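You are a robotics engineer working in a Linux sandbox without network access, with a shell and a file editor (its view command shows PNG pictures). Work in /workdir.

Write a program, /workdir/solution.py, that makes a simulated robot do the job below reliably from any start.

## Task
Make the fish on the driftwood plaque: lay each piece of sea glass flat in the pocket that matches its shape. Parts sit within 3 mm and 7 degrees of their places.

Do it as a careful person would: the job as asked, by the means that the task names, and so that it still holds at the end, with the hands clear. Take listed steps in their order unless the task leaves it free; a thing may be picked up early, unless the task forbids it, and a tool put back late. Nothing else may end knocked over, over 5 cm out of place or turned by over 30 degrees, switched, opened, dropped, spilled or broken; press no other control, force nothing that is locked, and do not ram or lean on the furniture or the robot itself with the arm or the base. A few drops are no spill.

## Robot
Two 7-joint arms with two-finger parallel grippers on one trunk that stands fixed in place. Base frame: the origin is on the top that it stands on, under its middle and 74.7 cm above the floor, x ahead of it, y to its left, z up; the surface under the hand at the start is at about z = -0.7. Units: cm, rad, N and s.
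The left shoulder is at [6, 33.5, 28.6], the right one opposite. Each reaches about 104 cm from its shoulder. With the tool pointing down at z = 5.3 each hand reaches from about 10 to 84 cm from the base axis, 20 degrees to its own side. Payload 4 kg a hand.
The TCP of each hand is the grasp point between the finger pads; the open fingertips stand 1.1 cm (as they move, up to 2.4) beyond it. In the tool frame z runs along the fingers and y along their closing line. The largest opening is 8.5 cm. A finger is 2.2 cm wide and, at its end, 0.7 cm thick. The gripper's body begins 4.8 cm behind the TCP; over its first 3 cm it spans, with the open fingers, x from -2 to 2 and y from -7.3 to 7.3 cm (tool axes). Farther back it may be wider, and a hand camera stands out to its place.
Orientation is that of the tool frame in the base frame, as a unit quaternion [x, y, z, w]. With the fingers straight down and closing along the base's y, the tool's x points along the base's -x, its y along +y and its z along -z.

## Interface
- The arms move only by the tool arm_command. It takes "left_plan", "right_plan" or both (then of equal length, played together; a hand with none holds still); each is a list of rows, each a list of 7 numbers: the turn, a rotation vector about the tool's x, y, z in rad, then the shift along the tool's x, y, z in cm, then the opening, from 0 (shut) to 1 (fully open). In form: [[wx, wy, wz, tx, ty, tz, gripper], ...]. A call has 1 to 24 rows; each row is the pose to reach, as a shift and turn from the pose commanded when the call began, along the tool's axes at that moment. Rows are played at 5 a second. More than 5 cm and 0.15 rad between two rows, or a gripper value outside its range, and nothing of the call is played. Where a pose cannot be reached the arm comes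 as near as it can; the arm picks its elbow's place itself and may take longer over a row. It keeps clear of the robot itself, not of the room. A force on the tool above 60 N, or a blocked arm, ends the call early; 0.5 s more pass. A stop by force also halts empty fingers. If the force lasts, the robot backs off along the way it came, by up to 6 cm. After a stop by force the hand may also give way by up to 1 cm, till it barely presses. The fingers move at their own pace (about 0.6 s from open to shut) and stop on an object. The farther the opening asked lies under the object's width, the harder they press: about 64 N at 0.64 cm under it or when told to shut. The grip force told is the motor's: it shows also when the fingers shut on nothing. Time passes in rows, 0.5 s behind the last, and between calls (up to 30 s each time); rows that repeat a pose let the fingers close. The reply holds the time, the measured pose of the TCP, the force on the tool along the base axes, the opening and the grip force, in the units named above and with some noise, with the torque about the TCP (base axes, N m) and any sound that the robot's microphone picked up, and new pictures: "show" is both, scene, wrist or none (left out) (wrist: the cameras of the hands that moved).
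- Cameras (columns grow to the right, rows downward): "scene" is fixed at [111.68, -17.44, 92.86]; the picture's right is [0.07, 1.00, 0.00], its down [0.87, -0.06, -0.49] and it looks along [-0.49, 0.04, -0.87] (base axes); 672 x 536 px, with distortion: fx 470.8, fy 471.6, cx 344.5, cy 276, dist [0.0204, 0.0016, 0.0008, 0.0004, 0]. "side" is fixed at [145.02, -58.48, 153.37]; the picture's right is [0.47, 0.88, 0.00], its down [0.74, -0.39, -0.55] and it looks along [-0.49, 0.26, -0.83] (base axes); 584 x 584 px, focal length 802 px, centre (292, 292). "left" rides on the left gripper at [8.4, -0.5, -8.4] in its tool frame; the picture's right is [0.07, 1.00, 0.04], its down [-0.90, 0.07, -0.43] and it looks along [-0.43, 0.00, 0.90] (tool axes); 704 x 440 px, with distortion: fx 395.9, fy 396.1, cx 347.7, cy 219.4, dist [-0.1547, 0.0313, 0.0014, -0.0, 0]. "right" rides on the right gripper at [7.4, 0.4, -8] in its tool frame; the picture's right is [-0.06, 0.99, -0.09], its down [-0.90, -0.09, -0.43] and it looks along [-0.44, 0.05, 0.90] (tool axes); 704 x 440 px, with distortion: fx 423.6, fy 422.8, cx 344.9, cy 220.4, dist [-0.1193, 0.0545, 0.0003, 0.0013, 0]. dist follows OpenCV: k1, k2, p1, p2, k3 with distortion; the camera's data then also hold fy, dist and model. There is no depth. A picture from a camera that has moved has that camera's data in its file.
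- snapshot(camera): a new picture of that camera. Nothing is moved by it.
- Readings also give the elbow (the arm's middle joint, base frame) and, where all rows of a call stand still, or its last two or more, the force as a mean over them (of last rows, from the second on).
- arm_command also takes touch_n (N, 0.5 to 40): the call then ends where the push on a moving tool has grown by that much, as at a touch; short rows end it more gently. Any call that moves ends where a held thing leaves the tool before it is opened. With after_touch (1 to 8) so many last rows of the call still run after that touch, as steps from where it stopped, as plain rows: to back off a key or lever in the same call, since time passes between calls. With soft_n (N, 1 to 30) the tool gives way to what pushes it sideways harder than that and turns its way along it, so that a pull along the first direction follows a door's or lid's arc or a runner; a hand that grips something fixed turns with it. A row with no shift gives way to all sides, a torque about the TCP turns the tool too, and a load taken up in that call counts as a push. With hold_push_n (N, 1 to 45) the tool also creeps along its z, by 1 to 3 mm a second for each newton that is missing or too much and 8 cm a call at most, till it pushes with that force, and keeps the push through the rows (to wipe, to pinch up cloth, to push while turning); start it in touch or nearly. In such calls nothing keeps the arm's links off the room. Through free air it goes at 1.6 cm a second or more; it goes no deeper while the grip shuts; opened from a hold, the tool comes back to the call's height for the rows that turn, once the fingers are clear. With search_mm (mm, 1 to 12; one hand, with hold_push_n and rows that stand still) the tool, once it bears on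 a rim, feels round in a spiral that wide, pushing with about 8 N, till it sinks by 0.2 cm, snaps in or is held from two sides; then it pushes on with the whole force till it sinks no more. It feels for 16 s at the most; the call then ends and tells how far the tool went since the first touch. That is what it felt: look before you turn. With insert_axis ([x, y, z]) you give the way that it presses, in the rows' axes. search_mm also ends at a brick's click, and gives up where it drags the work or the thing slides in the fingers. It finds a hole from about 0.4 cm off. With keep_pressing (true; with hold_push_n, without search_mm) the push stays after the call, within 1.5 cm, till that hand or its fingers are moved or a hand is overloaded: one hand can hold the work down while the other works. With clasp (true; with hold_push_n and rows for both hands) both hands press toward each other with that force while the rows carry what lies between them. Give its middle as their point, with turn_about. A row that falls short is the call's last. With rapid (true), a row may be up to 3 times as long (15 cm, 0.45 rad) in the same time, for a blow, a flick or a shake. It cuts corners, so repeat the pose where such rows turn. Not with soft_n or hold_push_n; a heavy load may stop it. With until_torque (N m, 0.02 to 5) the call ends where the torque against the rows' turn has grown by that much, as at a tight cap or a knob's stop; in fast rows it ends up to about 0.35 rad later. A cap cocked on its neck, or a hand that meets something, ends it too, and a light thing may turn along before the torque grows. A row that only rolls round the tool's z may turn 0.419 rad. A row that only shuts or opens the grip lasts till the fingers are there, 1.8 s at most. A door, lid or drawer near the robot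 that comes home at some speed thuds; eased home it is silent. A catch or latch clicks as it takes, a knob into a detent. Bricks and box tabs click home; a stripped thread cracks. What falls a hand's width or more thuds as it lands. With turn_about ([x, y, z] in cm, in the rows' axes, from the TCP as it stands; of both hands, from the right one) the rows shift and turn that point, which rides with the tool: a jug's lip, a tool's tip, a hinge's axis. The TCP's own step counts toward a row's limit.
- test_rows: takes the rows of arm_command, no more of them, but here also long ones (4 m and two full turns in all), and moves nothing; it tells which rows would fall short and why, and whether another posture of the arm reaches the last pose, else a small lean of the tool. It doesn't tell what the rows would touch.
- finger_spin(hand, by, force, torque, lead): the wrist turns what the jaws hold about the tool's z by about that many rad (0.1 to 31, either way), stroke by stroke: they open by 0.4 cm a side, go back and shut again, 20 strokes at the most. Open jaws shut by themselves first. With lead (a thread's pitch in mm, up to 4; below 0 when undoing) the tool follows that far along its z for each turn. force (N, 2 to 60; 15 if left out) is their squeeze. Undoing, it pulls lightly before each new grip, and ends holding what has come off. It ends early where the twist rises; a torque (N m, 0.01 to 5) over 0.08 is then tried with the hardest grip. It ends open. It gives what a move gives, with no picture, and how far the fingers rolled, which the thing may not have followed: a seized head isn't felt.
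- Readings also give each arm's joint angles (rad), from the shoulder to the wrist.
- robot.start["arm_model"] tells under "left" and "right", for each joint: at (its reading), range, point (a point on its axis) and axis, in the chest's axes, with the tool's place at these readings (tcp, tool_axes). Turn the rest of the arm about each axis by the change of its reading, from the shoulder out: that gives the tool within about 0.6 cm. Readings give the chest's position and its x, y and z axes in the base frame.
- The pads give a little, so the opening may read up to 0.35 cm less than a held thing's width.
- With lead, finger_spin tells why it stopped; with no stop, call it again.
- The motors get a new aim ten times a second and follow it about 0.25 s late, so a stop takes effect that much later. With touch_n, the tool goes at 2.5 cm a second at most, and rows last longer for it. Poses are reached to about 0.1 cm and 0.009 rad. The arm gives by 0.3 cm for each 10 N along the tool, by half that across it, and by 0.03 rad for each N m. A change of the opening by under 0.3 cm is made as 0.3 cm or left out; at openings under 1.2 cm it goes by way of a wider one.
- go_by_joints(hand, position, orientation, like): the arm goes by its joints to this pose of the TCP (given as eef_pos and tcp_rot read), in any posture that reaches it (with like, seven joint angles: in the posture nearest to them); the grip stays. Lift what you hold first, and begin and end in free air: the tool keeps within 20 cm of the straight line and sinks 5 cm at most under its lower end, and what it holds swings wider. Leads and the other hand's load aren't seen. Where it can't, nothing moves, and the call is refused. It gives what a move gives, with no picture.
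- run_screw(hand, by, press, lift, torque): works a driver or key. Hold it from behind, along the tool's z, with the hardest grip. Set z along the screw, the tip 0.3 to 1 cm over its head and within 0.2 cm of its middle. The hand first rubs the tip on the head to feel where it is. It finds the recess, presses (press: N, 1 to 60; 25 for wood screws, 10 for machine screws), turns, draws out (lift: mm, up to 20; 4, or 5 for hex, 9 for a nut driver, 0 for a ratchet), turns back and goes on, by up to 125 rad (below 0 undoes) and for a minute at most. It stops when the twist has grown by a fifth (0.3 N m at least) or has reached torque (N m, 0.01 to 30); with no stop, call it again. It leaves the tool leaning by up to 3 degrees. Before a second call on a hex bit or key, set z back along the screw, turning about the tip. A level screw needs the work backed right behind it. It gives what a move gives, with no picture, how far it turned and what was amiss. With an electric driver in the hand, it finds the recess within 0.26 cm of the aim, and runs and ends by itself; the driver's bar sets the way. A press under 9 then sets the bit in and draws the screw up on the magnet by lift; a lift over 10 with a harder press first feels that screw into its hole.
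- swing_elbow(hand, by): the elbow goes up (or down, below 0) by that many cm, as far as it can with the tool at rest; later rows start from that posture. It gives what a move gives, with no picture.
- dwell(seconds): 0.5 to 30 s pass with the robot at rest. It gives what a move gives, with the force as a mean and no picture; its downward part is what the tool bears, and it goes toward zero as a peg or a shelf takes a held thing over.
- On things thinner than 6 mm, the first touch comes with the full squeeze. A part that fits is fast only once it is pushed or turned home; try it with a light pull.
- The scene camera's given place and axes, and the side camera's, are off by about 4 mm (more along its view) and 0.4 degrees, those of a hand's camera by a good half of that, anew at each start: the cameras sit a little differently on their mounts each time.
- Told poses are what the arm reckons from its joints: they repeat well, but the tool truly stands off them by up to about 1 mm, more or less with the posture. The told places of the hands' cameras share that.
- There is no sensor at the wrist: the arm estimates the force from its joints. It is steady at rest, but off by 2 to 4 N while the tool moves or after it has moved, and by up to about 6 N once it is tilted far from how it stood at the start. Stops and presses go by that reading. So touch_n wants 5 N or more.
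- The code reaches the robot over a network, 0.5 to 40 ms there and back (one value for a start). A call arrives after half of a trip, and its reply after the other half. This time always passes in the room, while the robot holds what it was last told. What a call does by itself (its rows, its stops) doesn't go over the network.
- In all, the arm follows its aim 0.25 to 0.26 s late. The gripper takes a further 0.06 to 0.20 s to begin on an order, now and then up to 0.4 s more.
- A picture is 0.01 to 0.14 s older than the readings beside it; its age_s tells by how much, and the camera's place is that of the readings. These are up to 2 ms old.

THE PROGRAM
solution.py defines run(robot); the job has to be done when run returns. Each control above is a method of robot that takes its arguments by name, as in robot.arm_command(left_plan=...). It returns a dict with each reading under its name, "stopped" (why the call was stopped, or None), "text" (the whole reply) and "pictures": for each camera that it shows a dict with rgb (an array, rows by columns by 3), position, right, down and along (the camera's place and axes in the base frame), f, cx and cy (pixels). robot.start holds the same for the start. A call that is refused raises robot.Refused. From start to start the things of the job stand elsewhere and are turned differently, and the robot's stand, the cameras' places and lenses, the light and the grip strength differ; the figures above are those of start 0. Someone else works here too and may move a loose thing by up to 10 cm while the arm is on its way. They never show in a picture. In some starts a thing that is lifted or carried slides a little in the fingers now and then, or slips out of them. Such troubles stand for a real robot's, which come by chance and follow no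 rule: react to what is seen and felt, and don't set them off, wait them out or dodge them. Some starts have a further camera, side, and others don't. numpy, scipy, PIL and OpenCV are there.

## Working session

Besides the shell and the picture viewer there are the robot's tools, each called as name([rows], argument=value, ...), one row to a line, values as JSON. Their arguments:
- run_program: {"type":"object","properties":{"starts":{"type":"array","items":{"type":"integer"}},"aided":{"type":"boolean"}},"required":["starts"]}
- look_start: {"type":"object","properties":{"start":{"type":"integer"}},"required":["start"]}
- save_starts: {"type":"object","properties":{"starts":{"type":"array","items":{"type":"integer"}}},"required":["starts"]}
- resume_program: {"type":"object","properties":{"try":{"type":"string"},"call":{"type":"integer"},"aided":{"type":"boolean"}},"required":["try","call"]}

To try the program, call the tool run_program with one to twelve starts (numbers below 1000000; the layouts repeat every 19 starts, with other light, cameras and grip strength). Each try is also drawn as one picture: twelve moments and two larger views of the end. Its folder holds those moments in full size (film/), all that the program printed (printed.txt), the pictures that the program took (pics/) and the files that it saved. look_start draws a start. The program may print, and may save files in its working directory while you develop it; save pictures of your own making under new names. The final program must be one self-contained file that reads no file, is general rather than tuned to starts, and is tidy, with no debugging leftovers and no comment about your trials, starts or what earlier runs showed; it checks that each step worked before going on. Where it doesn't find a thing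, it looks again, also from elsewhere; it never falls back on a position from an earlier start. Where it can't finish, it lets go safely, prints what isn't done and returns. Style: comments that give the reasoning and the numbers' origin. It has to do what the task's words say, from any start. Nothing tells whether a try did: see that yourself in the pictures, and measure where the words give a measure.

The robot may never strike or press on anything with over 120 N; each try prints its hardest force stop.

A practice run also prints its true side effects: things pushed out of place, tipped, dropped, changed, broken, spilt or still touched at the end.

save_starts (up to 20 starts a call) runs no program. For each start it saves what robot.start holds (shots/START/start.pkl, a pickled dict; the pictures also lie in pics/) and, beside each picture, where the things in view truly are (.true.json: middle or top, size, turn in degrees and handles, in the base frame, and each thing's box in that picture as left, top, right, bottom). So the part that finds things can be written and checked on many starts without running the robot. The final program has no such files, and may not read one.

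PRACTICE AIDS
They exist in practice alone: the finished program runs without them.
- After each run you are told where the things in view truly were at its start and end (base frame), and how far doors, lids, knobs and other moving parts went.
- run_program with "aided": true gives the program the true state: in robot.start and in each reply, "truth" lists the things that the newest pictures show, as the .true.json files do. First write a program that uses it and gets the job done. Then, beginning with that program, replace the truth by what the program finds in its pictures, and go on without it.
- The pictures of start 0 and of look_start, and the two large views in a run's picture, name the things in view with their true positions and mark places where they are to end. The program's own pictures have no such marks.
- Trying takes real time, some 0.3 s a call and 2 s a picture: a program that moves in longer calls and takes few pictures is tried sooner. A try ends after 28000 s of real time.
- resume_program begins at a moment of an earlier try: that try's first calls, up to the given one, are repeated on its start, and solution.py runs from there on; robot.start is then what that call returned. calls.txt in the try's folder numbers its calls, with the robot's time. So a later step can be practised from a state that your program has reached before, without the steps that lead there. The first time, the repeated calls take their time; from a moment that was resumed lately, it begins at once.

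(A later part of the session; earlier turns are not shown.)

```bash
cd /workdir && cat src/c_arm.py src/d_grip.py
```

```text
# ---------------------------------------------------------------------------------------------
# The arms
# ---------------------------------------------------------------------------------------------

FULL_GAP = 8.52       # what the fingers' gap reads at the opening 1
PAD = 1.1             # half a finger's width
JOINT_SPEED = 0.33    # rad/s of the fastest joint in go_by_joints, timed
TOUCH = 6.0           # the force reading strays by up to 4 N while the tool moves
CARRY = 4.3           # over the table: clears the finished fish (3.2 cm), yet a slip is a short fall

# The robot as balls (x, y, z, radius), sized from pictures of it. The hand's are in tool axes:
# wrist and body, camera and bracket, the housings on both sides, knuckles, fingers.
HAND_BALLS = np.array([(0, 0, -25, 5), (0, 0, -20, 4.3), (0, 0, -15, 4.3), (0, 0, -10, 4.3),
                       (8.5, 0, -9.5, 3.2), (5.3, 2.5, -14.5, 3), (5.3, -2.5, -14.5, 3), (-4, 0, -9.8, 3.2),
                       (0, 4.8, -5, 2.8), (0, -4.8, -5, 2.8), (0, 4, -1.5, 1.6), (0, -4, -1.5, 1.6)])
# The mast's foot, cross plate, leaning pole and head, and the two arms' columns.
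STAND_BALLS = np.array([(0, 0, 2, 6), (0, 0, 6, 5), (-12, 0, 82, 10)]
                       + [(x, 0, 10, 3.8) for x in (-9.5, -5.5, -1.5, 2.5, 5.5)]
                       + [(-15.5 * share, 0, 9 + 63 * share, 3) for share in np.linspace(0, 1, 18)]
                       + [(6, y, z, 5.2) for y in (-33, 33) for z in (2, 6, 10, 14, 18, 22)])
UPPER_ARM_RADII = [7, 6.5, 5.5, 5, 5.5, 6.5, 7]
FOREARM_RADII = [6.5, 5.5, 4.5, 5, 5.5]


def hide_robot(view, arms):
    """Mark the stand, the 11 cm plates under the arms and the arms' balls as hidden."""
    view.hide_balls(np.vstack([STAND_BALLS, *arms]))
    for y in (-33, 33):
        view.hide(at_height([6, y] + 7.8 * compass(8)[1::2], 0))


def down(yaw, pitch=0.0, roll=0.0):
    """The tool's axes with the fingers down. A pitch above zero lifts the camera's side."""
    return turn(Z_AXIS, yaw) @ np.diag([-1.0, 1, -1]) @ turn(Y_AXIS, pitch) @ turn(X_AXIS, roll)


def fingertip(gap):
    """How far the fingertips stand beyond the TCP. They swing on an arc, measured by touching a table."""
    return 2.45 - 0.0265 * (gap - 1.45) ** 2


def finger_points(gap, up_to):
    """Points on the edges of each finger's last `up_to` cm, in tool axes. It thickens 0.8 cm from its end."""
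    finger = np.array([(x, gap / 2 + y, fingertip(gap) - up) for x in np.linspace(-PAD, PAD, 5)
                       for up in (0, up_to) for y in (0, np.interp(up, [0.8, 1.5, 7], [0.8, 1.4, 4.5]))])
    return np.array([finger, finger * [1, -1, 1]])


class Chain:
    """Kinematics of one arm, from the model that the robot tells. All methods take stacks."""

    def __init__(self, model, chest, chest_axes):
        self.low, self.high = np.array(model["range"]).T
        self.points = chest + np.array(model["point"]) @ chest_axes
        self.axes = np.array(model["axis"]) @ chest_axes
        self.tool = make_pose((np.array(model["tool_axes"]) @ chest_axes).T, chest + model["tcp"] @ chest_axes)
        # Restate the model for all joints at zero. The arm then points straight up, its axes along z and y.
        self.tool, self.points, self.axes = (part[0] for part in self.forward(-np.array([model["at"]])))
        self.sign = np.sign(self.axes[:, 1] + self.axes[:, 2])
        self.upper, self.fore, self.hand = np.diff([*self.points[[1, 3, 5], 2], self.tool[2, 3]])
        self.shoulder = at_height(self.points[0, :2], self.points[1, 2])

    def forward(self, joints):
        """The tool's pose, and a point and the direction of each joint's axis."""
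        motion = np.tile(np.eye(4), (len(joints), 1, 1))
        points, axes = [], []
        for point, axis, angles in zip(self.points, self.axes, joints.T):
            points.append(motion[:, :3, :3] @ point + motion[:, :3, 3])
            axes.append(motion[:, :3, :3] @ axis)
            motion[:, :3, :3] = motion[:, :3, :3] @ turn(axis, angles)
            motion[:, :3, 3] = points[-1] - motion[:, :3, :3] @ point
        return motion @ self.tool, np.stack(points, 1), np.stack(axes, 1)

    def inverse(self, poses, swivel):
        """Elbow-up joint angles with the third joint at `swivel`, and whether they reach the poses.

        The closed form ignores the links' small sideways offsets; aiming off by the miss removes them.
        """
        aim = poses[:, :3, 3] - self.hand * poses[:, :3, 2] - self.shoulder
        third = np.broadcast_to(swivel * self.sign[2], len(poses))
        for _ in range(4):
            cosine = (length(aim) ** 2 - self.upper ** 2 - self.fore ** 2) / (2 * self.upper * self.fore)
            elbow = np.arccos(np.clip(cosine, -1, 1))
            ahead, aside = self.fore * np.sin(elbow) * [np.cos(third), np.sin(third)]
            out = np.sqrt(np.maximum(length(aim[:, :2]) ** 2 - aside ** 2, 0))
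            lean = np.arctan2(out, aim[:, 2]) - np.arctan2(ahead, self.upper + self.fore * np.cos(elbow))
            heading = np.arctan2(aim[:, 1], aim[:, 0]) - np.arctan2(aside, out)
            arm = turn(Z_AXIS, heading) @ turn(Y_AXIS, lean) @ turn(Z_AXIS, third) @ turn(Y_AXIS, elbow)
            wrist = arm.transpose(0, 2, 1) @ poses[:, :3, :3] @ self.tool[:3, :3].T
            twist, roll = np.arctan2(wrist[:, 1, 2], wrist[:, 0, 2]), np.arctan2(wrist[:, 2, 1], -wrist[:, 2, 0])
            bend = np.arccos(np.clip(wrist[:, 2, 2], -1, 1))
            flip = np.abs(twist) > np.pi / 2
            joints = self.sign * wrap(np.column_stack([heading, lean, third, elbow, twist + np.pi * flip,
                                                       np.where(flip, -bend, bend), roll + np.pi * flip]))
            miss = poses[:, :3, 3] - self.forward(joints)[0][:, :3, 3]
            aim = aim + miss
        spare = np.array([0.15, 0.05, 0.05, 0.04, 0.15, 0.05, 0.15])       # left for later corrections
        within = (joints > self.low + spare) & (joints < self.high - spare)
        return joints, (length(miss) < 0.1) & within.all(1) & (elbow > 0.3)

    def balls(self, joints):
        """Centres and radii of the balls that hold the arm, the hand's last."""
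        tool, points, _ = self.forward(joints)
        upper = np.linspace(points[:, 1], points[:, 3], len(UPPER_ARM_RADII), axis=1)
        fore = np.linspace(points[:, 3], points[:, 5], len(FOREARM_RADII) + 1, axis=1)[:, 1:]
        return (np.concatenate([upper, fore, apply(tool, HAND_BALLS[:, :3])], 1),
                np.concatenate([UPPER_ARM_RADII, FOREARM_RADII, HAND_BALLS[:, 3]]))


class Hand:
    """One arm with its gripper and camera: moves that are checked, and planned clear of the room."""

    def __init__(self, name, robot, readings, room):
        self.name, self.robot, self.readings, self.room = name, robot, readings, room
        self.chain = Chain(readings["arm_model"][name], np.array(readings["chest position"]),
                           np.array(readings["chest axes"]))
        self.camera = np.linalg.inv(self.pose) @ View(readings["pictures"][name]).told
        self.mount = np.eye(4)          # the camera's true pose in its told one
        self.aim = self.pose            # as commanded; rows are reckoned from it
        self.gap = FULL_GAP             # as commanded
        self.load = None                # the held piece, with its pose in tool axes
        self.other = None
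        self.parked = False

    def read(self, what):
        return np.array(self.readings[f"{self.name}_{what}"], float)

    @property
    def pose(self):
        return make_pose(Rotation.from_quat(self.read("tcp_rot")).as_matrix(), self.read("eef_pos"))

    @property
    def joints(self):
        return self.read("joint angles")

    @property
    def squeezes(self):
        """Anything rigid between the fingers is pressed with some 20 N or more."""
        return self.read("grip_force") > 6

    def body(self, joints=None):
        centres, radii = self.chain.balls((self.joints if joints is None else joints)[None])
        return np.column_stack([centres[0], radii])

    def call(self, control, aim, **arguments):
        """Run a control that should bring the tool to `aim`. If it ends early, the arm aims at where it got."""
        try:
            reply = control(**arguments)
        except self.robot.Refused as refusal:
            raise Setback(f"the {self.name} arm refused: {refusal}") from refusal
        self.readings.update(reply)
        arrived = not reply["stopped"] and length(self.pose[:3, 3] - aim[:3, 3]) < 0.6
        self.aim = aim if arrived else self.pose
        if self.load and not self.squeezes:
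            raise Setback(f"the {self.load.shape.name} slipped out of the fingers")
        return arrived

    # Short, straight moves

    def play(self, steps, **options):
        rows = [[*map(float, step[3:]), *map(float, step[:3]), float(self.gap / FULL_GAP)] for step in steps]
        options[f"{self.name}_plan"] = rows
        return self.call(self.robot.arm_command, self.aim @ step_pose(steps[-1]), **options)

    def steps_to(self, goals, pace):
        """Rows through some poses, `pace` cm apart if the 24 rows of a call allow it."""
        steps = [np.zeros(6)]
        for goal in goals:
            step = step_between(self.aim, goal)
            change = step - steps[-1]
            count = min(int(max(length(change[:3]) / pace, length(change[3:]) / 0.1)) + 1, 24 // len(goals))
            steps += list(np.linspace(steps[-1], step, count + 1)[1:])
        return steps[1:]

    def move(self, *goals):
        if not self.play(self.steps_to(goals, 1.2)):
            raise Setback(f"the {self.name} hand fell short: {self.readings['stopped']}")

    def feel_to(self, goal, pace):
        """Go till something is touched. A stop lags by 0.25 s, which adds up to 4 N for each mm a row."""
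        self.play(self.steps_to([goal], pace), touch_n=TOUCH)

    def set_gap(self, gap):
        self.gap = min(gap, FULL_GAP)
        self.play(np.zeros((3, 6)))

    def look(self):
        """A picture at rest, with the robot marked as hidden. Empty fingers open, out of the way."""
        if not self.load:
            self.gap = FULL_GAP
        self.play(np.zeros((2, 6)), show="wrist")
        view = View(self.readings["pictures"][self.name], self.mount)
        hide_robot(view, [self.other.body(), self.body()[:len(UPPER_ARM_RADII)]])
        for finger in finger_points(self.read("finger_gap"), 7.0):
            view.hide(apply(self.pose, finger), 0.1)
        return view

    # Long moves

    def risk(self, joints, other_joints):
        """What postures cost, in seconds worth spending to avoid them; infinite where they collide."""
        centres, radii = self.chain.balls(joints)
        fixed = np.vstack([STAND_BALLS, self.other.body(other_joints), [*self.chain.shoulder, UPPER_ARM_RADII[0]]])
        moving, sizes = centres[:, 3:], radii[3:]       # the first three never leave the shoulder
        gaps = (cdist(moving.reshape(-1, 3), fixed[:, :3]) - fixed[:, 3]).min(1).reshape(moving.shape[:2]) - sizes
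        gap = gaps.min(1)
        clear = (gap > 0.5) & ((moving[..., 2] - sizes).min(1) > self.room.ground)
        return np.where(clear, 3 * np.maximum(3 - gap, 0) + self.room.risk(centres, radii), np.inf)

    def postures(self, chains):
        """For chains of nearby tool poses: the best posture at each chain's first pose, and its cost."""
        shape = chains.shape[:2]
        best, least = np.zeros((shape[0], 7)), np.full(shape[0], np.inf)
        other_joints = self.other.rest()
        for swivel in (0, 0.4, -0.4, 0.8, -0.8):
            joints, reached = self.chain.inverse(chains.reshape(-1, 4, 4), swivel)
            cost = np.full(len(joints), np.inf)
            if reached.any():
                cost[reached] = self.risk(joints[reached], other_joints) + 8 * abs(swivel)
            joints, cost = joints.reshape(*shape, 7), cost.reshape(shape).max(1)
            better = (cost < least) & (np.ptp(joints, axis=1).max(1) < 0.6)
            best[better], least[better] = joints[better, 0], cost[better]
        return best, least

    def rest(self, roll=None):
        """A posture out of the other arm's way: upper arm upright, the hand 55 cm up, facing ahead if there is room."""
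        if self.parked and roll is None:
            return self.joints
        headings = np.linspace(-1.2, 1.2, 25)
        joints = self.chain.sign * [(heading, 0, 0, 1.05, 0, 1.9, 0) for heading in headings]
        joints[:, 6] = self.joints[6] if roll is None else roll
        return joints[np.argmin(self.room.risk(*self.chain.balls(joints)) + 4 * np.abs(headings))]

    def park(self, roll=None):
        self.travel(self.rest(roll))
        self.parked = True

    def reach(self, chains):
        """Go to the first pose of the cheapest chain, with the other arm out of the way."""
        joints, cost = self.postures(chains)
        if not np.isfinite(cost.min()):
            raise Setback(f"the {self.name} hand can't get there")
        self.other.park()
        self.travel(joints[np.argmin(cost + travel_time(self.joints, joints))])

    def travel(self, goal):
        if travel_time(self.joints, goal) < 0.02:
            return
        self.parked = False
        for stop in self.route(goal):
            # go_by_joints refuses wide arcs; 1.1 rad of the long links bulges by under 20 cm.
            legs = int(np.abs(stop - self.joints)[:6].max() / 1.1) + 1
            for joints in np.linspace(self.joints, stop, legs + 1)[1:]:
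                pose = self.chain.forward(joints[None])[0][0]
                if not self.call(self.robot.go_by_joints, pose, hand=self.name, position=pose[:3, 3].tolist(),
                                 orientation=Rotation.from_matrix(pose[:3, :3]).as_quat().tolist(),
                                 like=joints.tolist()):
                    raise Setback(f"the {self.name} arm fell short: {self.readings['stopped']}")

    def route(self, goal):
        """The cheapest postures to pass through. Legs are only checked once they lie on the best way so far."""
        ends = np.array([self.joints, goal])
        low_points = self.load.solid if self.load else finger_points(self.gap, 0)

        def height(joints):
            return apply(self.chain.forward(joints)[0], low_points.reshape(-1, 3))[..., 2].min(1)

        def risk(joints):
            heights = height(joints)
            fall = 0.3 * np.maximum(heights - self.room.ground - CARRY, 0) * bool(self.load)
            return np.where(heights > floor, self.risk(joints, self.other.joints) + fall, np.inf)

        floor = min(*height(ends), self.room.ground + CARRY) - 0.5
        direct = np.linspace(*ends, 7)
        level = self.chain.forward(direct)[0]
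        level[:, 2, 3] = np.linspace(*level[[0, -1], 2, 3], 7)
        lifts = [0, 1.5, 4, 9, 16, 25]
        stops, reached = self.chain.inverse(np.vstack([raised(level, by) for by in lifts]),
                                            np.tile(direct[:, 2], len(lifts)))
        chance = np.random.default_rng(0)
        for detours in (0, 40, 120):        # where no lift will do, try postures scattered about the direct way
            scattered = np.repeat(direct, detours, 0) + chance.normal(0, 0.35, (7 * detours, 7)) * [1, 1, 1, 1, 1, 1, 3]
            nodes = np.vstack([stops[reached], np.clip(scattered, self.chain.low + 0.1, self.chain.high - 0.1), direct])
            nodes = np.vstack([ends, nodes[np.isfinite(risk(nodes))]])
            cost = travel_time(nodes[:, None], nodes) + 1.0       # each stop takes about a second
            checked = set()
            while len(checked) < 1500:
                total, before = dijkstra(np.where(np.isfinite(cost), cost, 0), indices=0, return_predecessors=True)
                if not np.isfinite(total[1]):
                    break
                way = [1]
                while way[0]:
                    way.insert(0, before[way[0]])
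                legs = set(zip(way, way[1:])) - checked
                if not legs:
                    return nodes[way[1:]]
                for first, last in legs:
                    between = np.linspace(nodes[first], nodes[last], int(cost[first, last] * 8))[1:]
                    cost[first, last] *= 1 + risk(between).mean() / 2
                checked |= legs
        raise Setback(f"no clear way for the {self.name} arm")


def travel_time(start, end):
    return np.abs(end - start).max(-1) / JOINT_SPEED


# ---------------------------------------------------------------------------------------------
# The room
# ---------------------------------------------------------------------------------------------

class Room:
    """What is known of the surroundings: where the table is bare, and where no wall can be."""

    CELL = 0.5
    TALL = 12.0         # anything unknown and wider than a piece may be as high as a mug

    def __init__(self):
        self.ground = -0.7          # as the robot's description gives it, till it has been measured
        self.grid = plan_grid([30, 0], 85, self.CELL)
        self.hull = np.zeros((0, 2))
        self.to_clutter = self.to_tall = np.full(self.grid.shape[:2], 99, np.float32)
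        self.to_table = np.zeros(self.grid.shape[:2], np.float32)

    def include(self, centres, radii):
        """Note discs as free of walls. Walls are flat, so whatever lies between the discs is free too."""
        rims = np.reshape(centres, (-1, 1, 3))[..., :2] + np.reshape(radii, (-1, 1, 1)) * compass(8)
        hull = cv2.convexHull(np.float32(np.vstack([self.hull, *rims])))
        self.hull = cv2.approxPolyDP(hull, 0.5, True)[:, 0].astype(float)

    def cells(self, points):
        return (points[..., :2] - self.grid[0, 0]) / self.CELL

    def lookup(self, chart, points):
        column, row = np.moveaxis(np.clip(np.rint(self.cells(points)), 0, len(chart) - 1).astype(int), -1, 0)
        return chart[row, column]

    def distance_to(self, mask):
        return np.minimum(cv2.distanceTransform(np.uint8(~mask), cv2.DIST_L2, 5), 200) * self.CELL

    def bare_cells(self, views):
        """Where most views show a wide stretch without sharp edges. Shadows are soft, things are not."""
        votes = np.zeros(self.grid.shape[:2])
        for view in views:
            image = np.dstack([view.light, view.tint])
            detail = cv2.GaussianBlur(image, (0, 0), 0.8) - cv2.GaussianBlur(image, (0, 0), 3)
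            sharpness = length(np.dstack(np.gradient(detail, axis=(0, 1))))
            # 0.012 is a sharp step of 7 % in brightness; the median tells the picture's grain.
            edges = cv2.dilate(np.uint8(sharpness > max(0.012, 3.5 * np.median(sharpness))) * 255, np.ones((3, 3)))
            pixels = view.project(at_height(self.grid, self.ground))
            shown = view.shows(pixels)
            smooth = cv2.morphologyEx(np.uint8(shown & (sample(edges, pixels, 255) == 0)), cv2.MORPH_OPEN, np.ones((3, 3)))
            _, labels, stats, _ = cv2.connectedComponentsWithStats(smooth, connectivity=4)
            wide = (stats[labels, cv2.CC_STAT_AREA] * self.CELL ** 2 > 250) & (smooth > 0)      # more than a saucer
            votes += np.where(wide, 1.01, -1.0) * shown
        return votes > 0

    def chart(self, bare, plaque, known):
        """Chart the table around the plaque, and what stands on it besides the `known` polygons."""
        _, labels = cv2.connectedComponents(np.uint8(bare), connectivity=4)
        around = labels[bare & (outside(plaque, self.grid) < 8)]
        self.to_table = self.distance_to(np.isin(labels, around))
        clutter = ~bare
        for polygon in [plaque, *known]:
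            clutter &= outside(polygon, self.grid) > 2       # parallax and shadow widen each thing
        self.to_clutter = self.distance_to(self.distance_to(~clutter) > 1.2) - 0.7
        for *centre, radius in STAND_BALLS[STAND_BALLS[:, 2] < 11]:
            clutter &= length(self.grid - centre[:2]) > radius + 5
        self.to_tall = self.distance_to(self.distance_to(~clutter) > 4) - 4

    def risk(self, centres, radii):
        """The cost of balls that stand out into the unknown, or come within 3 cm of a tall thing."""
        beyond = np.maximum(outside(self.hull, centres) + radii, 0).max(1)
        near = np.minimum(radii + 3 - self.lookup(self.to_tall, centres),
                          self.ground + self.TALL + radii - centres[..., 2])
        return 0.3 * beyond + 0.1 * beyond ** 2 + 5 * np.maximum(near, 0).max(1)

# ---------------------------------------------------------------------------------------------
# Grips
# ---------------------------------------------------------------------------------------------

ENTRY = 1.1           # the gap exceeds a piece's width by this much on the way down to it
RELEASE = 0.4         # and by this much to let go of it between its neighbours
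SQUEEZE = 0.45        # asked under the width: about 45 N by the robot's description


@dataclass(eq=False)
class Grip:
    tool: np.ndarray        # the tool's pose in the piece's frame
    width: float
    cost: float


def pinch(shape, closing):
    """Where two pads hold a piece best when they close along a direction: middle, width and skew.

    Skew is how far the line between the two contacts is off their normals: the friction that the
    grip needs. It is taken at its worst for a hand that is up to 3 mm out of place.
    """
    ends = np.roll(shape.outline, -1, 0)
    counts = (length(ends - shape.outline) / 0.1).astype(int) + 1
    points = np.vstack([np.linspace(*side, endpoint=False) for side in zip(shape.outline, ends, counts)])
    outward = np.repeat(normals(shape.outline), counts, 0)
    across = np.array([closing[1], -closing[0]])
    offsets = np.linspace(-1.8, 1.8, 37)
    skews, depths = [], []
    for offset in offsets:
        aside = np.abs(points @ across - offset)
        depth = np.where(aside < PAD, points @ closing, np.nan)
        first, second = depth > np.nanmax(depth) - 0.004, depth < np.nanmin(depth) + 0.004
        # A pad's face pushes along the closing line, its edge along the normal of the glass.
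        push = np.where(aside[:, None] < PAD - 0.1, closing, outward)
        lines = unit(points[first, None] - points[second])
        straight = np.minimum(np.abs((lines * push[first, None]).sum(2)), np.abs((lines * push[second]).sum(2)))
        skews.append(np.arccos(min(straight.max(), 1)))
        depths.append((np.nanmin(depth), np.nanmax(depth)))
    skews = maximum_filter1d(skews, 7) + 0.03 * np.abs(offsets)
    best = np.argmin(skews)
    return offsets[best] * across + np.mean(depths[best]) * closing, np.ptp(depths[best]), skews[best]


def make_grips(shape, closings, most_skew, leans, tips):
    """Grips along these directions, either way round, with the fingertips `tips` cm over the piece's underside."""
    grips = []
    for closing in closings:
        middle, width, skew = pinch(shape, closing)
        if skew > most_skew or width + ENTRY > FULL_GAP:
            continue
        on_a_side = np.abs(normals(shape.core) @ closing).max() > 1 - 1e-6
        for half_turn, (pitch, roll) in itertools.product((0, np.pi), leans):
            rot = down(np.arctan2(-closing[0], closing[1]) + half_turn, pitch, roll)
            # The more the hand leans, the more it holds with the pads' lower corners.
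            holding = rot @ [-PAD * np.clip(pitch / 0.7, -1, 1), 0, fingertip(width)]
            lowest = (finger_points(width, 0) @ rot[2]).min()
            place = at_height(middle - holding[:2], tips - shape.height / 2 - lowest)
            cost = 60 * skew + 8 * (not on_a_side) + 12 * abs(pitch) + 80 * abs(roll)
            grips.append(Grip(make_pose(rot, place), width, cost))
    return grips


class Grips:
    """The ways to hold one piece."""

    def __init__(self, shape):
        self.shape = shape

    @cached_property
    def square(self):
        """For the pocket: upright, one pad flat on a side, the fingertips 1.5 mm short of the wood."""
        tips = self.shape.height * POCKET_DEPTH / GLASS_HEIGHT + 0.15
        return make_grips(self.shape, normals(self.shape.core), 0.1, [(0, 0)], tips)

    @cached_property
    def rough(self):
        """For fetching a piece from an awkward place: deep, from any side, leaning if need be."""
        closings = np.vstack([normals(self.shape.core), compass(36)[:18]])
        leans = list(itertools.product(np.linspace(-0.6, 1.05, 12), (0, -0.14, 0.14)))
        return make_grips(self.shape, closings, 0.45, leans, 0.25)


def finger_room(grips, tools, extra, up_to, room_at):
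    """The least room (cm) that the fingers have at each grip, when open by `extra` more than its width."""
    points = np.array([finger_points(grip.width + extra, up_to).reshape(-1, 3) for grip in grips])
    return room_at(apply(tools, points)).min(1)
```

```bash
cd /workdir && cat src/e_job.py
```

```text
# ---------------------------------------------------------------------------------------------
# The job
# ---------------------------------------------------------------------------------------------

# A hand camera looks 26 degrees off the tool's axis, so at this pitch it looks straight down.
CAMERA_DOWN = 0.45
ANY_PITCH = (-0.5, -0.15, 0.15, CAMERA_DOWN, 0.8)
ANY_YAW = np.radians(np.arange(0, 360, 20))
# From the seat: up to carrying height and aside, so that the camera sees the pocket past the piece.
BESIDE_POCKET = flat_pose([-4.3, 0, -2.9])
RELAY_COST = 45       # laying a piece down and taking it again lasts about so many seconds
CLOSE = 12            # pixels to a centimetre from which no piece is overlooked or mistaken
TRIES = 8             # for each piece


@dataclass
class Plan:
    cost: float
    hand: Hand
    piece: Piece
    grip: Grip
    direct: bool            # straight to the pocket, or to a free spot to be gripped anew

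    @property
    def grasp(self):
        return self.piece.pose @ self.grip.tool


def cheapest(plans):
    return min(plans, key=lambda plan: plan.cost)


def from_above(tools):
    """Chains of poses: at carrying height over each of these, then down at it."""
    return np.stack([raised(tools, CARRY), tools], -3).reshape(-1, 2, 4, 4)


def from_beside(seats):
    return np.stack([seats @ BESIDE_POCKET, seats], -3).reshape(-1, 2, 4, 4)


class Job:
    def __init__(self, robot):
        self.robot, self.room = robot, Room()
        readings = dict(robot.start)
        self.hands = [Hand(name, robot, readings, self.room) for name in ("left", "right")]
        for hand, other in zip(self.hands, self.hands[::-1]):
            hand.other = other
        for balls in [STAND_BALLS] + [hand.body() for hand in self.hands]:
            self.room.include(balls[:, :3], balls[:, 3])
        self.fixed_cameras = [name for name in robot.start["pictures"] if name not in ("left", "right")]
        self.plaque = self.scale = self.bare = None
        self.shapes, self.grips = [], []
        self.loose = {}         # piece: how many views have shown it there
        self.placed = {}        # pocket's number: piece
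        self.tries = [0] * len(RIMS)

    @property
    def empty(self):
        return [index for index in range(len(RIMS)) if index not in self.placed]

    @property
    def border(self):
        return footprint(self.plaque, PLAQUE_OUTLINE * self.scale)

    def seated(self):
        """The placed pieces, where the plaque now puts them."""
        return [replace(piece, pose=self.plaque @ piece.shape.home) for piece in self.placed.values()]

    # Looking

    def fixed_views(self):
        views = [View(self.robot.snapshot(camera=name)["pictures"][name]) for name in self.fixed_cameras]
        for view in views:
            hide_robot(view, [hand.body() for hand in self.hands])
            self.room.include(view.pose[:3, 3], 0)
        return views

    def handiest(self, point):
        """The hand whose shoulder is nearest to 45 cm from a point, the middle of its upright reach."""
        return min(self.hands, key=lambda hand: abs(length(point[:2] - hand.chain.shoulder[:2]) - 45) + 8 * hand.parked)

    def look_at(self, hand, point, distance, pitches=ANY_PITCH, yaws=ANY_YAW):
        """A picture that has a point near its middle, from whichever of the tool's attitudes comes cheapest."""
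        for aside in ([[0, 0]], 0.2 * distance * compass(6)):
            tools = []
            for yaw, pitch, shift in itertools.product(yaws, pitches, at_height(aside, 0)):
                rot = down(yaw, pitch)
                tools.append([make_pose(rot, point + shift - rot @ apply(hand.camera, distance * Z_AXIS))])
            if hand.postures(np.array(tools))[1].min() < 6:
                break
        hand.reach(np.array(tools))
        return hand.look()

    def calibrate(self):
        """Show the plaque to each hand's camera from three sides.

        Turning the hand tells a camera's sideways error, pitching it the error along the tool, and
        changing the distance tells the plaque's scale from its height. Returns the views.
        """
        ahead = flat_pose([35, 0, self.room.ground + PLAQUE_HEIGHT])
        score, self.plaque, self.scale = max((search_plaque(view, ahead, 45, 180, SCALES, self.empty)
                                              for view in self.fixed_views()), key=lambda match: match[0])
        if score < PLAQUE_SCORE:
            for hand in self.hands:
                hand.park()
            raise Setback("the plaque is not in sight")
        self.room.include(at_height(self.border, 0), 10)
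        views, sightings = [], []
        for hand in sorted(self.hands, key=lambda hand: length(hand.pose[:2, 3] - self.plaque[:2, 3])):
            # Begin with the camera on the shoulder's side, from where the wrist can turn on by half a turn.
            ahead = self.plaque[:2, 3] - hand.chain.shoulder[:2]
            for yaw, pitch, distance in ((0, CAMERA_DOWN, 34), (-np.pi / 2, 0, 22), (-np.pi, 0.3, 24)):
                yaws = np.arctan2(ahead[1], ahead[0]) - yaw + np.linspace(-0.4, 0.4, 5)
                view = self.look_at(hand, self.plaque[:3, 3], distance, [pitch], yaws)
                _, guess, seeming = search_plaque(view, self.plaque, 12, 30, SCALES, self.empty)
                # A plaque of another scale looks the same from a distance in proportion.
                guess[:3, 3] += (guess[:3, 3] - view.pose[:3, 3]) * (self.scale / seeming - 1)
                fit = fit_plaque(view, guess, self.scale, self.empty, [1, 1, 1, 0.03, 0.03, 0.05], [0.6, 0.4, 0.2, 0.1])
                views.append((hand, view))
                if fit.agreement > 0.6:
                    sightings.append((self.hands.index(hand), view.told, np.linalg.inv(view.pose) @ fit.pose))
            hand.park()
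            views.append((hand, hand.look()))
        if len(sightings) < 5:
            raise Setback("the hands' cameras don't show the plaque clearly")
        mounts, self.plaque, self.scale, misfits = solve_mounts(sightings, self.scale)
        if misfits.max() > 0.2:
            raise Setback("the views of the plaque disagree")
        for hand, mount in zip(self.hands, mounts):
            hand.mount = mount
        for hand, view in views:
            view.pose = view.told @ hand.mount
        self.room.ground = self.plaque[2, 3] - PLAQUE_HEIGHT * self.scale
        self.shapes = [Shape(index, self.scale) for index in range(len(RIMS))]
        self.grips = [Grips(shape) for shape in self.shapes]
        return [view for _, view in views]

    def survey(self, views):
        self.bare = self.room.bare_cells(views)
        for view in sorted(views, key=lambda view: view.zoom(self.plaque[:3, 3])):
            self.note_pieces(view)

    def note_pieces(self, view):
        """Bring the list of loose pieces up to date with a view, and return those that it shows."""
        shapes = [self.shapes[index] for index in self.empty]
        level = self.room.ground + GLASS_HEIGHT * self.scale / 2
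        seen = []
        for hue, outlines in tinted_blobs(view, level):
            if 0 < outside(self.border, view.on_plane(centroid(outlines[0]), level)[0]) < 70:
                seen.append(recognise(view, hue, outlines, shapes, self.room.ground))
        seen = [piece for piece in seen if piece.agreement > (0.7 if piece.zoom > CLOSE else 0.5)]

        def worth(piece):
            return piece.zoom * piece.agreement ** 4 * (piece.shape in shapes)

        for old in list(self.loose):
            in_view = view.shows(view.project(apply(old.pose, old.shape.solid * 1.4))).all()
            if in_view and all(length(piece.place - old.place) > 2.5 for piece in seen):
                self.loose[old] -= 1
                if self.loose[old] < 0 or view.zoom(old.place) > CLOSE:
                    del self.loose[old]
        for piece in sorted(seen, key=worth):
            same = [old for old in self.loose if length(piece.place - old.place) < 2.5]
            best = piece if piece.zoom > CLOSE else max([piece] + same, key=worth)
            self.loose[best] = min(1 + sum([self.loose.pop(old) for old in same]), 3)
        self.room.chart(self.bare, self.border, [piece.outline for piece in self.loose if self.is_sure(piece)])
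        return [piece for piece in seen if piece in self.loose]

    def is_sure(self, piece):
        """Whether a piece is really there: off the table's level a thing seems elsewhere in each view."""
        return piece.agreement > 0.6 and (self.loose[piece] > 1 or piece.zoom > CLOSE)

    def wanted(self):
        return [piece for piece in self.loose if self.is_sure(piece) and piece.shape.index in self.empty
                and self.tries[piece.shape.index] < TRIES and self.room.lookup(self.room.to_table, piece.place) < 8]

    def search(self):
        """Look for missing pieces: by the fixed cameras, then closely at doubtful things, then all over the table."""
        for hand in self.hands:
            hand.park()
        for view in self.fixed_views() + [hand.look() for hand in self.hands]:
            self.note_pieces(view)
        doubtful = sorted(self.loose, key=lambda piece: -piece.agreement)
        around = at_height(self.plaque[:2, 3] + np.vstack([25 * compass(6), 50 * compass(10)]), self.room.ground)
        for point in [piece.place for piece in doubtful] + list(around):
            if self.wanted():
                return
            if self.room.lookup(self.room.to_table, point) < 5:
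                try:
                    self.note_pieces(self.look_at(self.handiest(point), point, 30))
                except Setback as setback:
                    print(setback)

    # Planning

    def grip_costs(self, piece, grips):
        """The grips' own costs, raised where the fingers would have little room beside the piece."""
        things = [other.outline for other in self.loose
                  if other is not piece and self.is_sure(other) and length(other.place - piece.place) < 12]

        def room_at(points):
            unknown = self.room.lookup(self.room.to_clutter, points)
            return np.min([outside(polygon, points) for polygon in things + [self.border]] + [unknown.clip(0.3)], 0)

        room = finger_room(grips, piece.pose @ [grip.tool for grip in grips], ENTRY, 1.6, room_at)
        return [grip.cost for grip in grips] + 100 * np.maximum(0.5 - room, 0)

    def seat_costs(self, hand, shape):
        """Postures and costs for laying a piece in its pocket with each square grip."""
        grips = self.grips[shape.index].square
        seats = self.plaque @ shape.home @ [grip.tool for grip in grips]
        joints, cost = hand.postures(from_beside(seats))
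        for neighbour in self.seated():
            cost[finger_room(grips, seats, RELEASE, 0.8, partial(outside, neighbour.outline)) < 0.25] = np.inf
        return joints, cost

    def plan_direct(self, piece):
        """The cheapest way to take a piece straight to its pocket."""
        grips = self.grips[piece.shape.index].square
        plans = []
        for hand in self.hands:
            there, take_cost = hand.postures(from_above(piece.pose @ [grip.tool for grip in grips]))
            home, seat_cost = self.seat_costs(hand, piece.shape)
            cost = (self.grip_costs(piece, grips) + take_cost + seat_cost + 5 * (not hand.other.parked)
                    + travel_time(hand.joints, there) + travel_time(there, home))
            plans.append(Plan(cost.min(), hand, piece, grips[cost.argmin()], True))
        return cheapest(plans)

    def plan_relay(self, piece):
        """The cheapest way to take a piece from where it lies, to be laid on a free spot."""
        grips = self.grips[piece.shape.index].rough
        own_costs = self.grip_costs(piece, grips)
        plans = []
        for hand in self.hands:
            there, cost = hand.postures(from_above(piece.pose @ [grip.tool for grip in grips]))
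            cost += RELAY_COST + own_costs + 5 * (not hand.other.parked) + travel_time(hand.joints, there)
            plans.append(Plan(cost.min(), hand, piece, grips[cost.argmin()], False))
        return cheapest(plans)

    def plan(self, pieces):
        plan = cheapest(map(self.plan_direct, pieces))
        if plan.cost > RELAY_COST:
            plan = cheapest([plan, *map(self.plan_relay, pieces)])
        if not np.isfinite(plan.cost):
            self.tries[plan.piece.shape.index] += 2
            del self.loose[plan.piece]
            raise Setback(f"no hand can take the {plan.piece.shape.name} where it seems to lie")
        return plan

    def free_spot(self, hand):
        """The tool's pose for laying the held piece on bare table, from where it can go straight to its pocket."""
        shape, points = hand.load.shape, self.room.grid[::8, ::8].reshape(-1, 2)
        room = np.min([self.room.lookup(self.room.to_clutter, points), outside(self.border, points)]
                      + [length(points - piece.place[:2]) - 3.5 for piece in self.loose], 0)
        # 7 cm of room hold half a piece and an open finger, with 2 cm to spare.
        cost = (20 * np.maximum(7 - room, 0) + 20 * self.room.lookup(self.room.to_table, points)
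                + 0.3 * length(points - self.plaque[:2, 3]) + 0.15 * length(points - hand.pose[:2, 3]))
        chosen = np.repeat(np.argsort(cost)[:30], 12)
        spots = np.array([flat_pose(at_height(points[at], self.room.ground + shape.height / 2), number * np.pi / 6)
                          for number, at in enumerate(chosen)])
        tools = spots[:, None] @ [grip.tool for grip in self.grips[shape.index].square]
        onward = [taker.postures(from_above(tools))[1].reshape(tools.shape[:2]) + self.seat_costs(taker, shape)[1]
                  for taker in self.hands]
        goals = spots @ np.linalg.inv(hand.load.pose)
        joints, laying = hand.postures(from_above(goals))
        return goals[np.argmin(cost[chosen] + laying + travel_time(hand.joints, joints)
                               + 2 * np.min(onward, (0, 2)).clip(0, RELAY_COST))]

    # Handling

    def approach(self, plan):
        """Hover over a piece and look again, till the grip planned from the last picture is right below."""
        for _ in range(4):
            hand, expected = plan.hand, plan.piece
            hand.reach(from_above(plan.grasp))
            seen = self.note_pieces(hand.look())
            seen = [piece for piece in seen if piece.shape is expected.shape or length(piece.place - expected.place) < 3]
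            if not seen:
                plan.grip.cost += 5
                self.loose.pop(expected, None)
                raise Setback(f"the {expected.shape.name} is not where it was seen")
            plan = self.plan([min(seen, key=lambda piece: length(piece.place - expected.place))])
            off = step_between(hand.pose, raised(plan.grasp, CARRY))
            if plan.hand is hand and length(off[:3]) < 2.5 and length(off[3:]) < 0.3:
                return plan
        raise Setback(f"the {plan.piece.shape.name} looks different in each picture")

    def take(self, plan):
        hand, piece, grip = plan.hand, plan.piece, plan.grip
        grip.cost += 10         # should the piece have to be taken again, another grip comes first
        hand.gap = grip.width + ENTRY
        hand.move(raised(plan.grasp, CARRY - 1), raised(plan.grasp, 2.0))
        hand.feel_to(plan.grasp, 0.3)
        if hand.pose[2, 3] > plan.grasp[2, 3] + 0.2:
            raise Setback(f"the fingers met something on the way down to the {piece.shape.name}")
        hand.set_gap(grip.width - SQUEEZE)
        if not hand.squeezes or abs(hand.read("finger_gap") - grip.width) > 0.4:
            raise Setback(f"the fingers didn't close on the {piece.shape.name} as planned")
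        hand.load = replace(piece, pose=np.linalg.inv(hand.pose) @ piece.pose)
        hand.load.pose[1, 3] = np.linalg.inv(grip.tool)[1, 3]       # the pads centre what they hold
        del self.loose[piece]
        self.bare |= outside(piece.outline, self.room.grid) < 2
        hand.move(raised(hand.aim, CARRY))

    def measure_load(self, hand, view):
        """Fit the held piece to a picture. One picture can't tell a slide down from one along the pads,
        so a piece that is over 2 mm from where it was gripped has to be gripped anew."""
        load = hand.load
        pads = make_pose(down(0), [0, 0, load.place[2]])
        solid = apply(np.linalg.inv(pads), load.solid)
        view.hidden[:] = 0      # the camera sits between the fingers' planes, so they never hide the piece
        fit = fit_glass(view, solid, load.hue, hand.pose @ pads, [0.3, 0.015, 0.01, 0.002, 0.004, 0.01], [0.4, 0.2, 0.1])
        shift = step_between(hand.pose @ pads, fit.pose)
        if fit.agreement < 0.5 or length(shift[:3]) > 0.2:
            raise Setback(f"the {load.shape.name} has shifted in the fingers")
        load.pose = pads @ step_pose(shift / 2) @ np.linalg.inv(pads) @ load.pose      # both are about as good

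    def let_go(self, hand):
        """Open the fingers a little and lift them clear."""
        if hand.pose[2, 3] > hand.aim[2, 3] + 0.08:     # the arm is sprung, and would drive the fingers down
            hand.move(raised(hand.aim, hand.pose[2, 3] - hand.aim[2, 3]))
        hand.load = None
        hand.set_gap(hand.read("finger_gap") + RELEASE)
        hand.move(raised(hand.aim, 1.0), raised(hand.aim, CARRY))

    def set_down(self, hand):
        """Lay the held piece on a free spot of the table, and look at it there."""
        goal = self.free_spot(hand)
        hand.reach(from_above(goal))
        hand.feel_to(raised(goal, -0.4), 0.25)
        self.let_go(hand)
        self.note_pieces(hand.look())

    def find_pocket(self, hand):
        """Hold the piece beside its pocket, and measure both in one picture. Returns the plaque's pose."""
        shape = hand.load.shape
        for lost in (False, True, True, True):
            hand.reach(from_beside(self.plaque @ shape.home @ np.linalg.inv(hand.load.pose)))
            view = hand.look()
            view.hide(apply(hand.pose, hand.load.solid), 0.3)
            for neighbour in self.seated():
                view.hide(neighbour.solid, 0.15)
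            guess = search_plaque(view, self.plaque, 3, 10, [self.scale], self.empty)[1] if lost else self.plaque
            fit = fit_plaque(view, guess, self.scale, self.empty, [0.3, 0.3, 0.05, 0.002, 0.002, 0.02],
                             [0.6, 0.4] * lost + [0.3, 0.15, 0.08], shape.index)
            if fit.agreement > 0.7:
                self.plaque = flat_pose([*fit.pose[:2, 3], self.plaque[2, 3]], yaw_of(fit.pose))
                self.measure_load(hand, view)
                return fit.pose
            self.plaque = max((search_plaque(view, self.plaque, 15, 45, [self.scale], self.empty)
                               for view in self.fixed_views()), key=lambda match: match[0])[1]
        raise Setback(f"the pocket of the {shape.name} can't be made out")

    def lay_in(self, hand):
        """Line the held piece up with its pocket and lower it till it rests on the floor."""
        piece = hand.load
        self.measure_load(hand, hand.look())
        seat = self.find_pocket(hand) @ piece.shape.home @ np.linalg.inv(piece.pose)
        over_rim = POCKET_DEPTH * self.scale + 0.25
        # Where the pocket may truly be; each landing on the rim rules out the places around it.
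        shifts = at_height(plan_grid([0, 0], 0.4, 0.04).reshape(-1, 2), 0)
        belief = np.exp(-(length(shifts) / 0.15) ** 2)
        way_in = [raised(seat, 2.4)]
        for _ in range(8):
            aim = flat_pose(shifts[belief.argmax()]) @ seat
            hand.move(*way_in, raised(aim, over_rim))
            hand.feel_to(raised(aim, -0.3), 0.15)
            reached = hand.pose[:3, 3] - seat[:3, 3]
            if reached[2] < 0.15:
                break
            belief *= 1 - np.exp(-(length(shifts[:, :2] - reached[:2]) / PLAY) ** 4)
            way_in = [raised(hand.aim, over_rim - reached[2])]
        else:
            raise Setback(f"the {piece.shape.name} doesn't sink into its pocket")
        self.let_go(hand)
        if not self.lies_home(hand.look(), piece):
            raise Setback(f"the {piece.shape.name} doesn't lie in its pocket")
        self.placed[piece.shape.index] = piece

    def lies_home(self, view, piece):
        home = self.plaque @ piece.shape.home
        fit = fit_glass(view, piece.shape.solid, piece.hue, home, [0.3, 0.3, 0.01, 0.002, 0.002, 0.1], [0.3, 0.15, 0.1])
        off = step_between(home, fit.pose)
        return fit.agreement > 0.4 and length(off[:3]) < 0.3 and length(off[3:]) < np.radians(7)

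    def recover(self, hand):
        """Get a hand free and clear after a setback, and look around the place."""
        if hand.load and hand.squeezes:
            hand.move(raised(hand.aim, max(self.room.ground + CARRY - apply(hand.pose, hand.load.solid)[:, 2].min(), 0)))
            self.set_down(hand)
            return
        below = at_height(hand.pose[:2, 3], self.room.ground)
        self.let_go(hand)
        self.note_pieces(hand.look())
        self.note_pieces(self.look_at(hand, below, 30))

    def work(self):
        self.survey(self.calibrate() + self.fixed_views())
        while any(self.tries[index] < TRIES for index in self.empty):
            try:
                if not self.wanted():
                    self.search()
                if not self.wanted():
                    break
                self.room.include([piece.place for piece in self.wanted()], 8)
                plan = self.plan(self.wanted())
                self.tries[plan.piece.shape.index] += 1
                plan = self.approach(plan)
                self.take(plan)
                if plan.direct:
                    self.lay_in(plan.hand)
                else:
                    self.set_down(plan.hand)
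            except Setback as setback:
                print(setback)
                for hand in self.hands:
                    if not hand.parked:
                        self.recover(hand)
        self.look_at(self.handiest(self.plaque[:3, 3]), self.plaque[:3, 3], 30, [CAMERA_DOWN])
        for hand in self.hands:
            hand.park()
        print("empty", self.empty)


PLAQUE_SCORE = 0.2
SCALES = (0.94, 1, 1.06)


def run(robot):
    Job(robot).work()
```

```bash
cd /workdir && cat src/z_dev.py build.sh ed.py rep.py dv.py tp.py; ls runs; ls runs/008_start1 | head -30; df -h . | tail -1
```

```text
# ======================= development logging (not part of the final program) =======================
import pickle as _pk, time as _tm, sys as _sys, traceback as _tb
np.set_printoptions(precision=3, suppress=True, linewidth=200)
_L = dict(log=None, job=None, n=0, t=0)
def _p(*a):
    print('%6.1f' % _L['t'], *a, file=_L['log'], flush=True)
def _ps(p): return '(%.2f %.2f %.2f %.1f)' % (*p[:3, 3], np.degrees(yaw_of(p)))
def _who(): return '<'.join(f.name for f in _tb.extract_stack()[::-1] if f.name[0] not in '_<' and f.name not in ('call', 'play', 'run', 'work', 'wrapped'))[:50]
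class _Robot:
    def __init__(s, r): s._r = r; s.start = r.start; s.Refused = r.Refused
    def __getattr__(s, name):
        def _f(**kw):
            try: r = getattr(s._r, name)(**kw)
            except s.Refused as e: _p('REFUSED', name, e); raise
            _L['t'] = r.get('t', _L['t'])
            h = kw.get('hand') or ('left' if 'left_plan' in kw else 'right' if 'right_plan' in kw else None)
            if h:
                extra = 'dq %.2f' % np.abs(np.array(kw['like']) - r[h + '_joint angles']).max() if 'like' in kw else 'q3 %.2f' % r[h + '_joint angles'][2]
                _p('  .', name[:3], h[0], _who(), r[h + '_eef_pos'], 'F', r[h + '_contact_force'], 'gap', r[h + '_finger_gap'], r[h + '_grip_force'], extra, (r['stopped'] or '')[:70], {k: v for k, v in r.items() if 'sound' in k or 'heard' in k} or '')
            _L['last'] = r
            return r
        return _f
def _wrap(owner, name, after):
    f = getattr(owner, name) if owner else globals()[name]
    def wrapped(*a, **k):
        t = _tm.time(); r = f(*a, **k); after(r, _tm.time() - t, *a, **k); return r
    if owner: setattr(owner, name, wrapped)
    else: globals()[name] = wrapped
def _init(r, dt, v, pic, *a): v._pic = pic; v._n = -1
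def _save(v, hand=None):
    j = _L['job']; _L['n'] += 1; v._n = _L['n']
    pic = dict(v._pic); pic['rgb'] = cv2.imencode('.png', np.asarray(pic['rgb']))[1]
    pc = lambda p: (p.shape.index, p.pose, p.hue, p.agreement, p.zoom)
    _pk.dump(dict(pic=pic, pose=v.pose, hidden=cv2.imencode('.png', v.hidden)[1], who=_who(), hand=hand and hand.name, tool=hand and hand.pose, gap=hand and hand.read('finger_gap'),
                  load=hand and hand.load and pc(hand.load), plaque=j.plaque, scale=j.scale, ground=j.room.ground, placed=[pc(p) for p in j.placed.values()], loose=[pc(p) for p in j.loose],
                  truth=_L['last'].get('truth')), open('v%03d.pkl' % v._n, 'wb'))
    _p('VIEW', v._n, _who())
_wrap(View, '__init__', _init)
_wrap(Hand, 'look', lambda v, dt, h, *a, **k: _save(v, h))
_wrap(Job, 'fixed_views', lambda vs, dt, j: [_save(v) for v in vs])
_wrap(None, 'search_plaque', lambda r, dt, *a: _p('search_plaque %.2f' % r[0], _ps(r[1]), '%.3f t%.1f' % (r[2], dt)))
_wrap(None, 'fit_plaque', lambda r, dt, v, g, *a: _p('fit_plaque v%d agree %.2f vis %.2f' % (v._n, r.agreement, r.visible), step_between(g, r.pose)))
_wrap(None, 'solve_mounts', lambda r, dt, *a: _p('mounts', *[step_between(np.eye(4), m) for m in r[0]], _ps(r[1]), 'scale %.4f' % r[2], r[3]))
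def _fg(r, dt, v, sh, hue, g, *a):
    w = _who()
    if 'recognise' not in w and 'stray' not in w: _p('fit_glass', w, 'v%d agree %.2f vis %.2f' % (v._n, r.agreement, r.visible), step_between(g, r.pose))
_wrap(None, 'fit_glass', _fg)
_wrap(Job, 'note_pieces', lambda r, dt, j, v, *a: _p('seen v%d t%.1f' % (v._n, dt), *['#%d%s:%.2f' % (p.shape.index, _ps(p.pose), p.agreement) for p in r]))
def _pl(r, dt, j, ps):
    if len(ps) > 1: _p('loose', *['#%d(%.0f,%.0f):%.2f*%d' % (p.shape.index, *p.pose[:2, 3], p.agreement, n) for p, n in j.loose.items()])
    _p('PLAN #%d %s cost %.1f w %.2f gripcost %.1f lean %.2f t%.1f' % (r.piece.shape.index, r.hand.name, r.cost, r.grip.width, r.grip.cost, np.pi - tilt_of(r.grip.tool), dt), 'grasp', _ps(r.grasp), '' if r.direct else 'RELAY')
_wrap(Job, 'plan', _pl)
_wrap(Hand, 'route', lambda r, dt, *a: (len(r) > 2 or dt > 1) and _p('route', len(r), 't%.1f' % dt))
_wrap(Hand, 'feel_to', lambda r, dt, h, g, *a: _p('FEEL', _who(), bool(h.readings['stopped']), 'rest', step_between(h.pose, g)[:3]))
def _sv(r, dt, j, *a):
    R = j.room; im = np.dstack([j.bare * 120 + (R.to_table == 0) * 100, (R.to_clutter > 0) * 200, (R.to_tall < 0) * 255]).astype(np.uint8)
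    cv2.polylines(im, [np.int32(R.cells(R.hull))], True, (255, 255, 255))
    for p, n in j.loose.items(): cv2.putText(im, str(p.shape.index), tuple(np.int32(R.cells(p.pose[:2, 3])) + [-3, 3]), 0, .35, (0, 0, 0) if j.is_sure(p) else (255, 0, 255))
    cv2.imwrite('chart.png', im)
_wrap(Job, 'survey', _sv)
_wrap(Job, '__init__', lambda r, dt, j, *a: _L.update(job=j))
_run = run
_print = print
def print(*a, **k):
    if 'file' not in k: _p('PRINT', *a)
    _print(*a, **k)
def run(robot):
    _L['log'] = open('dev.log', 'w'); t = _tm.time()
    try: _run(_Robot(robot))
    except Exception: _p(_tb.format_exc()); raise
    finally: _print('sim %.0f s, real %.0f s, cpu %.0f s' % (_L['t'], _tm.time() - t, _tm.process_time()))
#!/bin/bash
# build.sh [final]
cd /workdir
python3 - "$1" <<'P'
import sys
parts=[open('src/'+n).read().strip('\n') for n in('a_head.py','b_view.py','c_arm.py','d_grip.py','e_job.py')]
s='\n\n\n'.join(parts)+'\n'
open('core.py','w').write(s)
open('solution.py','w').write(s if sys.argv[1]=='final' else s+open('src/z_dev.py').read())
P
python3 -c "import solution"
def sub(f,old,new):
    p='/workdir/src/'+f;s=open(p).read();assert s.count(old)==1,(f,s.count(old),old[:60]);open(p,'w').write(s.replace(old,new))
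def between(f,a,b,new):
    p='/workdir/src/'+f;s=open(p).read();assert s.count(a)==1,(f,s.count(a),a);i=s.index(a);j=s.index(b,i+1) if b else len(s);open(p,'w').write(s[:i]+new+s[j:])
import sys,glob,re,numpy as np
def vec(l): return np.array(re.findall(r'\[([^\]]*)\]',l)[-1].split(),float)
for a in sys.argv[1:]:
  for d in sorted(glob.glob('runs/%03d_*'%int(a))):
    L=open(d+'/dev.log').read().split('\n');print('==',d);row=None
    for l in L:
        w=l.split()
        if len(w)<2:continue
        if w[1]=='mounts':print('  ',l[l.index('('):])
        elif w[1]=='PLAN':pl='%s %s%s c%s'%(w[2],w[3][0],' RELAY lean '+w[11] if 'RELAY' in l else '',w[5])
        elif w[1]=='FEEL' and w[2].startswith('take'):
            if row:print(row)
            row='%4.0f '%float(w[0])+pl
        elif w[1]=='fit_glass' and 'measure' in l:row+=' h%s/%+.0f'%(w[5][1:],vec(l)[0]*100)
        elif w[1]=='fit_glass' and 'lay_in' in l:row+=' home%s/%.0f'%(w[5][1:],np.linalg.norm(vec(l)[:2])*100)
        elif w[1]=='fit_plaque' and row:row+=' p%s'%w[4][1:]
        elif w[1]=='FEEL' and w[2].startswith('lay'):row+=' Z%+.0f'%((vec(l)[2]-.3)*100)
        elif w[1] in('PRINT','REFUSED','Traceback'):
            if row:row+=' !%s '%w[0]+' '.join(w[2:])[:70]
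            else:print(l[:150])
    print(row)
import pickle,glob,sys
from core import *
from tile import tile
np.set_printoptions(precision=3,suppress=True,linewidth=200)
def rundir(r): return sorted(glob.glob('runs/%03d_*'%r))[0]
def load(r,n):
    d=pickle.load(open(rundir(r)+'/v%03d.pkl'%n,'rb'));d['pic']['rgb']=cv2.imdecode(d['pic']['rgb'],1)
    v=View(d['pic']);v.pose=d['pose'];v.hidden=cv2.imdecode(d['hidden'],0);v.bgr=d['pic']['rgb'][...,::-1].copy()
    mk=lambda p:Piece(Shape(p[0],d['scale']),*p[1:])
    if d['load']:d['load']=mk(d['load'])
    d['placed']=[mk(p) for p in d['placed']];d['loose']=[mk(p) for p in d['loose']]
    return v,d
def masked(v):
    im=v.bgr.copy();cv2.drawContours(im,cv2.findContours(v.hidden,cv2.RETR_LIST,cv2.CHAIN_APPROX_NONE)[0],-1,(255,0,255));return im
def draw(im,v,pts,col=(0,0,255),hull=True,k=1,o=(0,0)):
    p=np.float32((v.project(pts)-o+.5)*k-.5)
    if hull:p=cv2.convexHull(p)
    cv2.polylines(im,[np.int32(p*16)],True,col,1,cv2.LINE_AA,4)
if __name__=='__main__':
    r=int(sys.argv[1]);ims=[]
    for n in sys.argv[4:]:
        v,d=load(r,int(n));im=masked(v) if int(n)>0 else v.bgr
        if d['load']:draw(im,v,apply(d['tool']@d['load'].pose,d['load'].shape.solid))
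        cv2.putText(im,n+' '+d['who'],(5,18),0,.6,(0,0,255),2);ims.append(im)
    tile(ims,'v/a.png',int(sys.argv[2]),float(sys.argv[3]))
import pickle,tr
from dv import *
class Fake:
    Refused=KeyError
    def __init__(s,n): s.start=pickle.load(open(f'shots/{n}/start.pkl','rb'))
    def snapshot(s,camera): return s.start
if __name__=='__main__':
  for s in range(20):
    j=Job(Fake(s));pq=[t for t in tr.truth(s) if 'plaque' in t['name']][0];k=pq['size'][0]/32
    V=j.fixed_views();out=[]
    for vs in (V,V[:1],V[1:]):
        sc,pose,scale=search_plaque(vs,np.array([35,0,1.34]),45,[.94,1,1.06],range(10))
        out.append('%.2f d%.1f y%.0f k%.3f |'%(sc,length(pose[:2,3]-pq['centre'][:2]),np.degrees(yaw_of(pose))-pq['yaw'],scale/k))
    V[0].hide(apply(flat_pose(np.array(pq['centre']),np.radians(pq['yaw'])),at_height(PLAQUE_OUTLINE*k,1)),2)
    print(s,*out,'false %.2f'%search_plaque(V[:1],np.array([35,0,1.34]),45,[.94,1,1.06],range(10))[0])
002_start6
003_start2
004_start2
005_start16
006_start16
007_start16
008_start0
008_start1
008_start2
008_start6
calls.txt
chart.png
dev.log
film
film.png
pics
printed.txt
solution.py
v001.pkl
v002.pkl
v003.pkl
v004.pkl
v005.pkl
v006.pkl
v007.pkl
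v008.pkl
v009.pkl
v010.pkl
v011.pkl
v012.pkl
v013.pkl
v014.pkl
v015.pkl
v016.pkl
v017.pkl
v018.pkl
v019.pkl
v020.pkl
v021.pkl
v022.pkl
/dev/vda        252G  1.9G   80G   3% /
```

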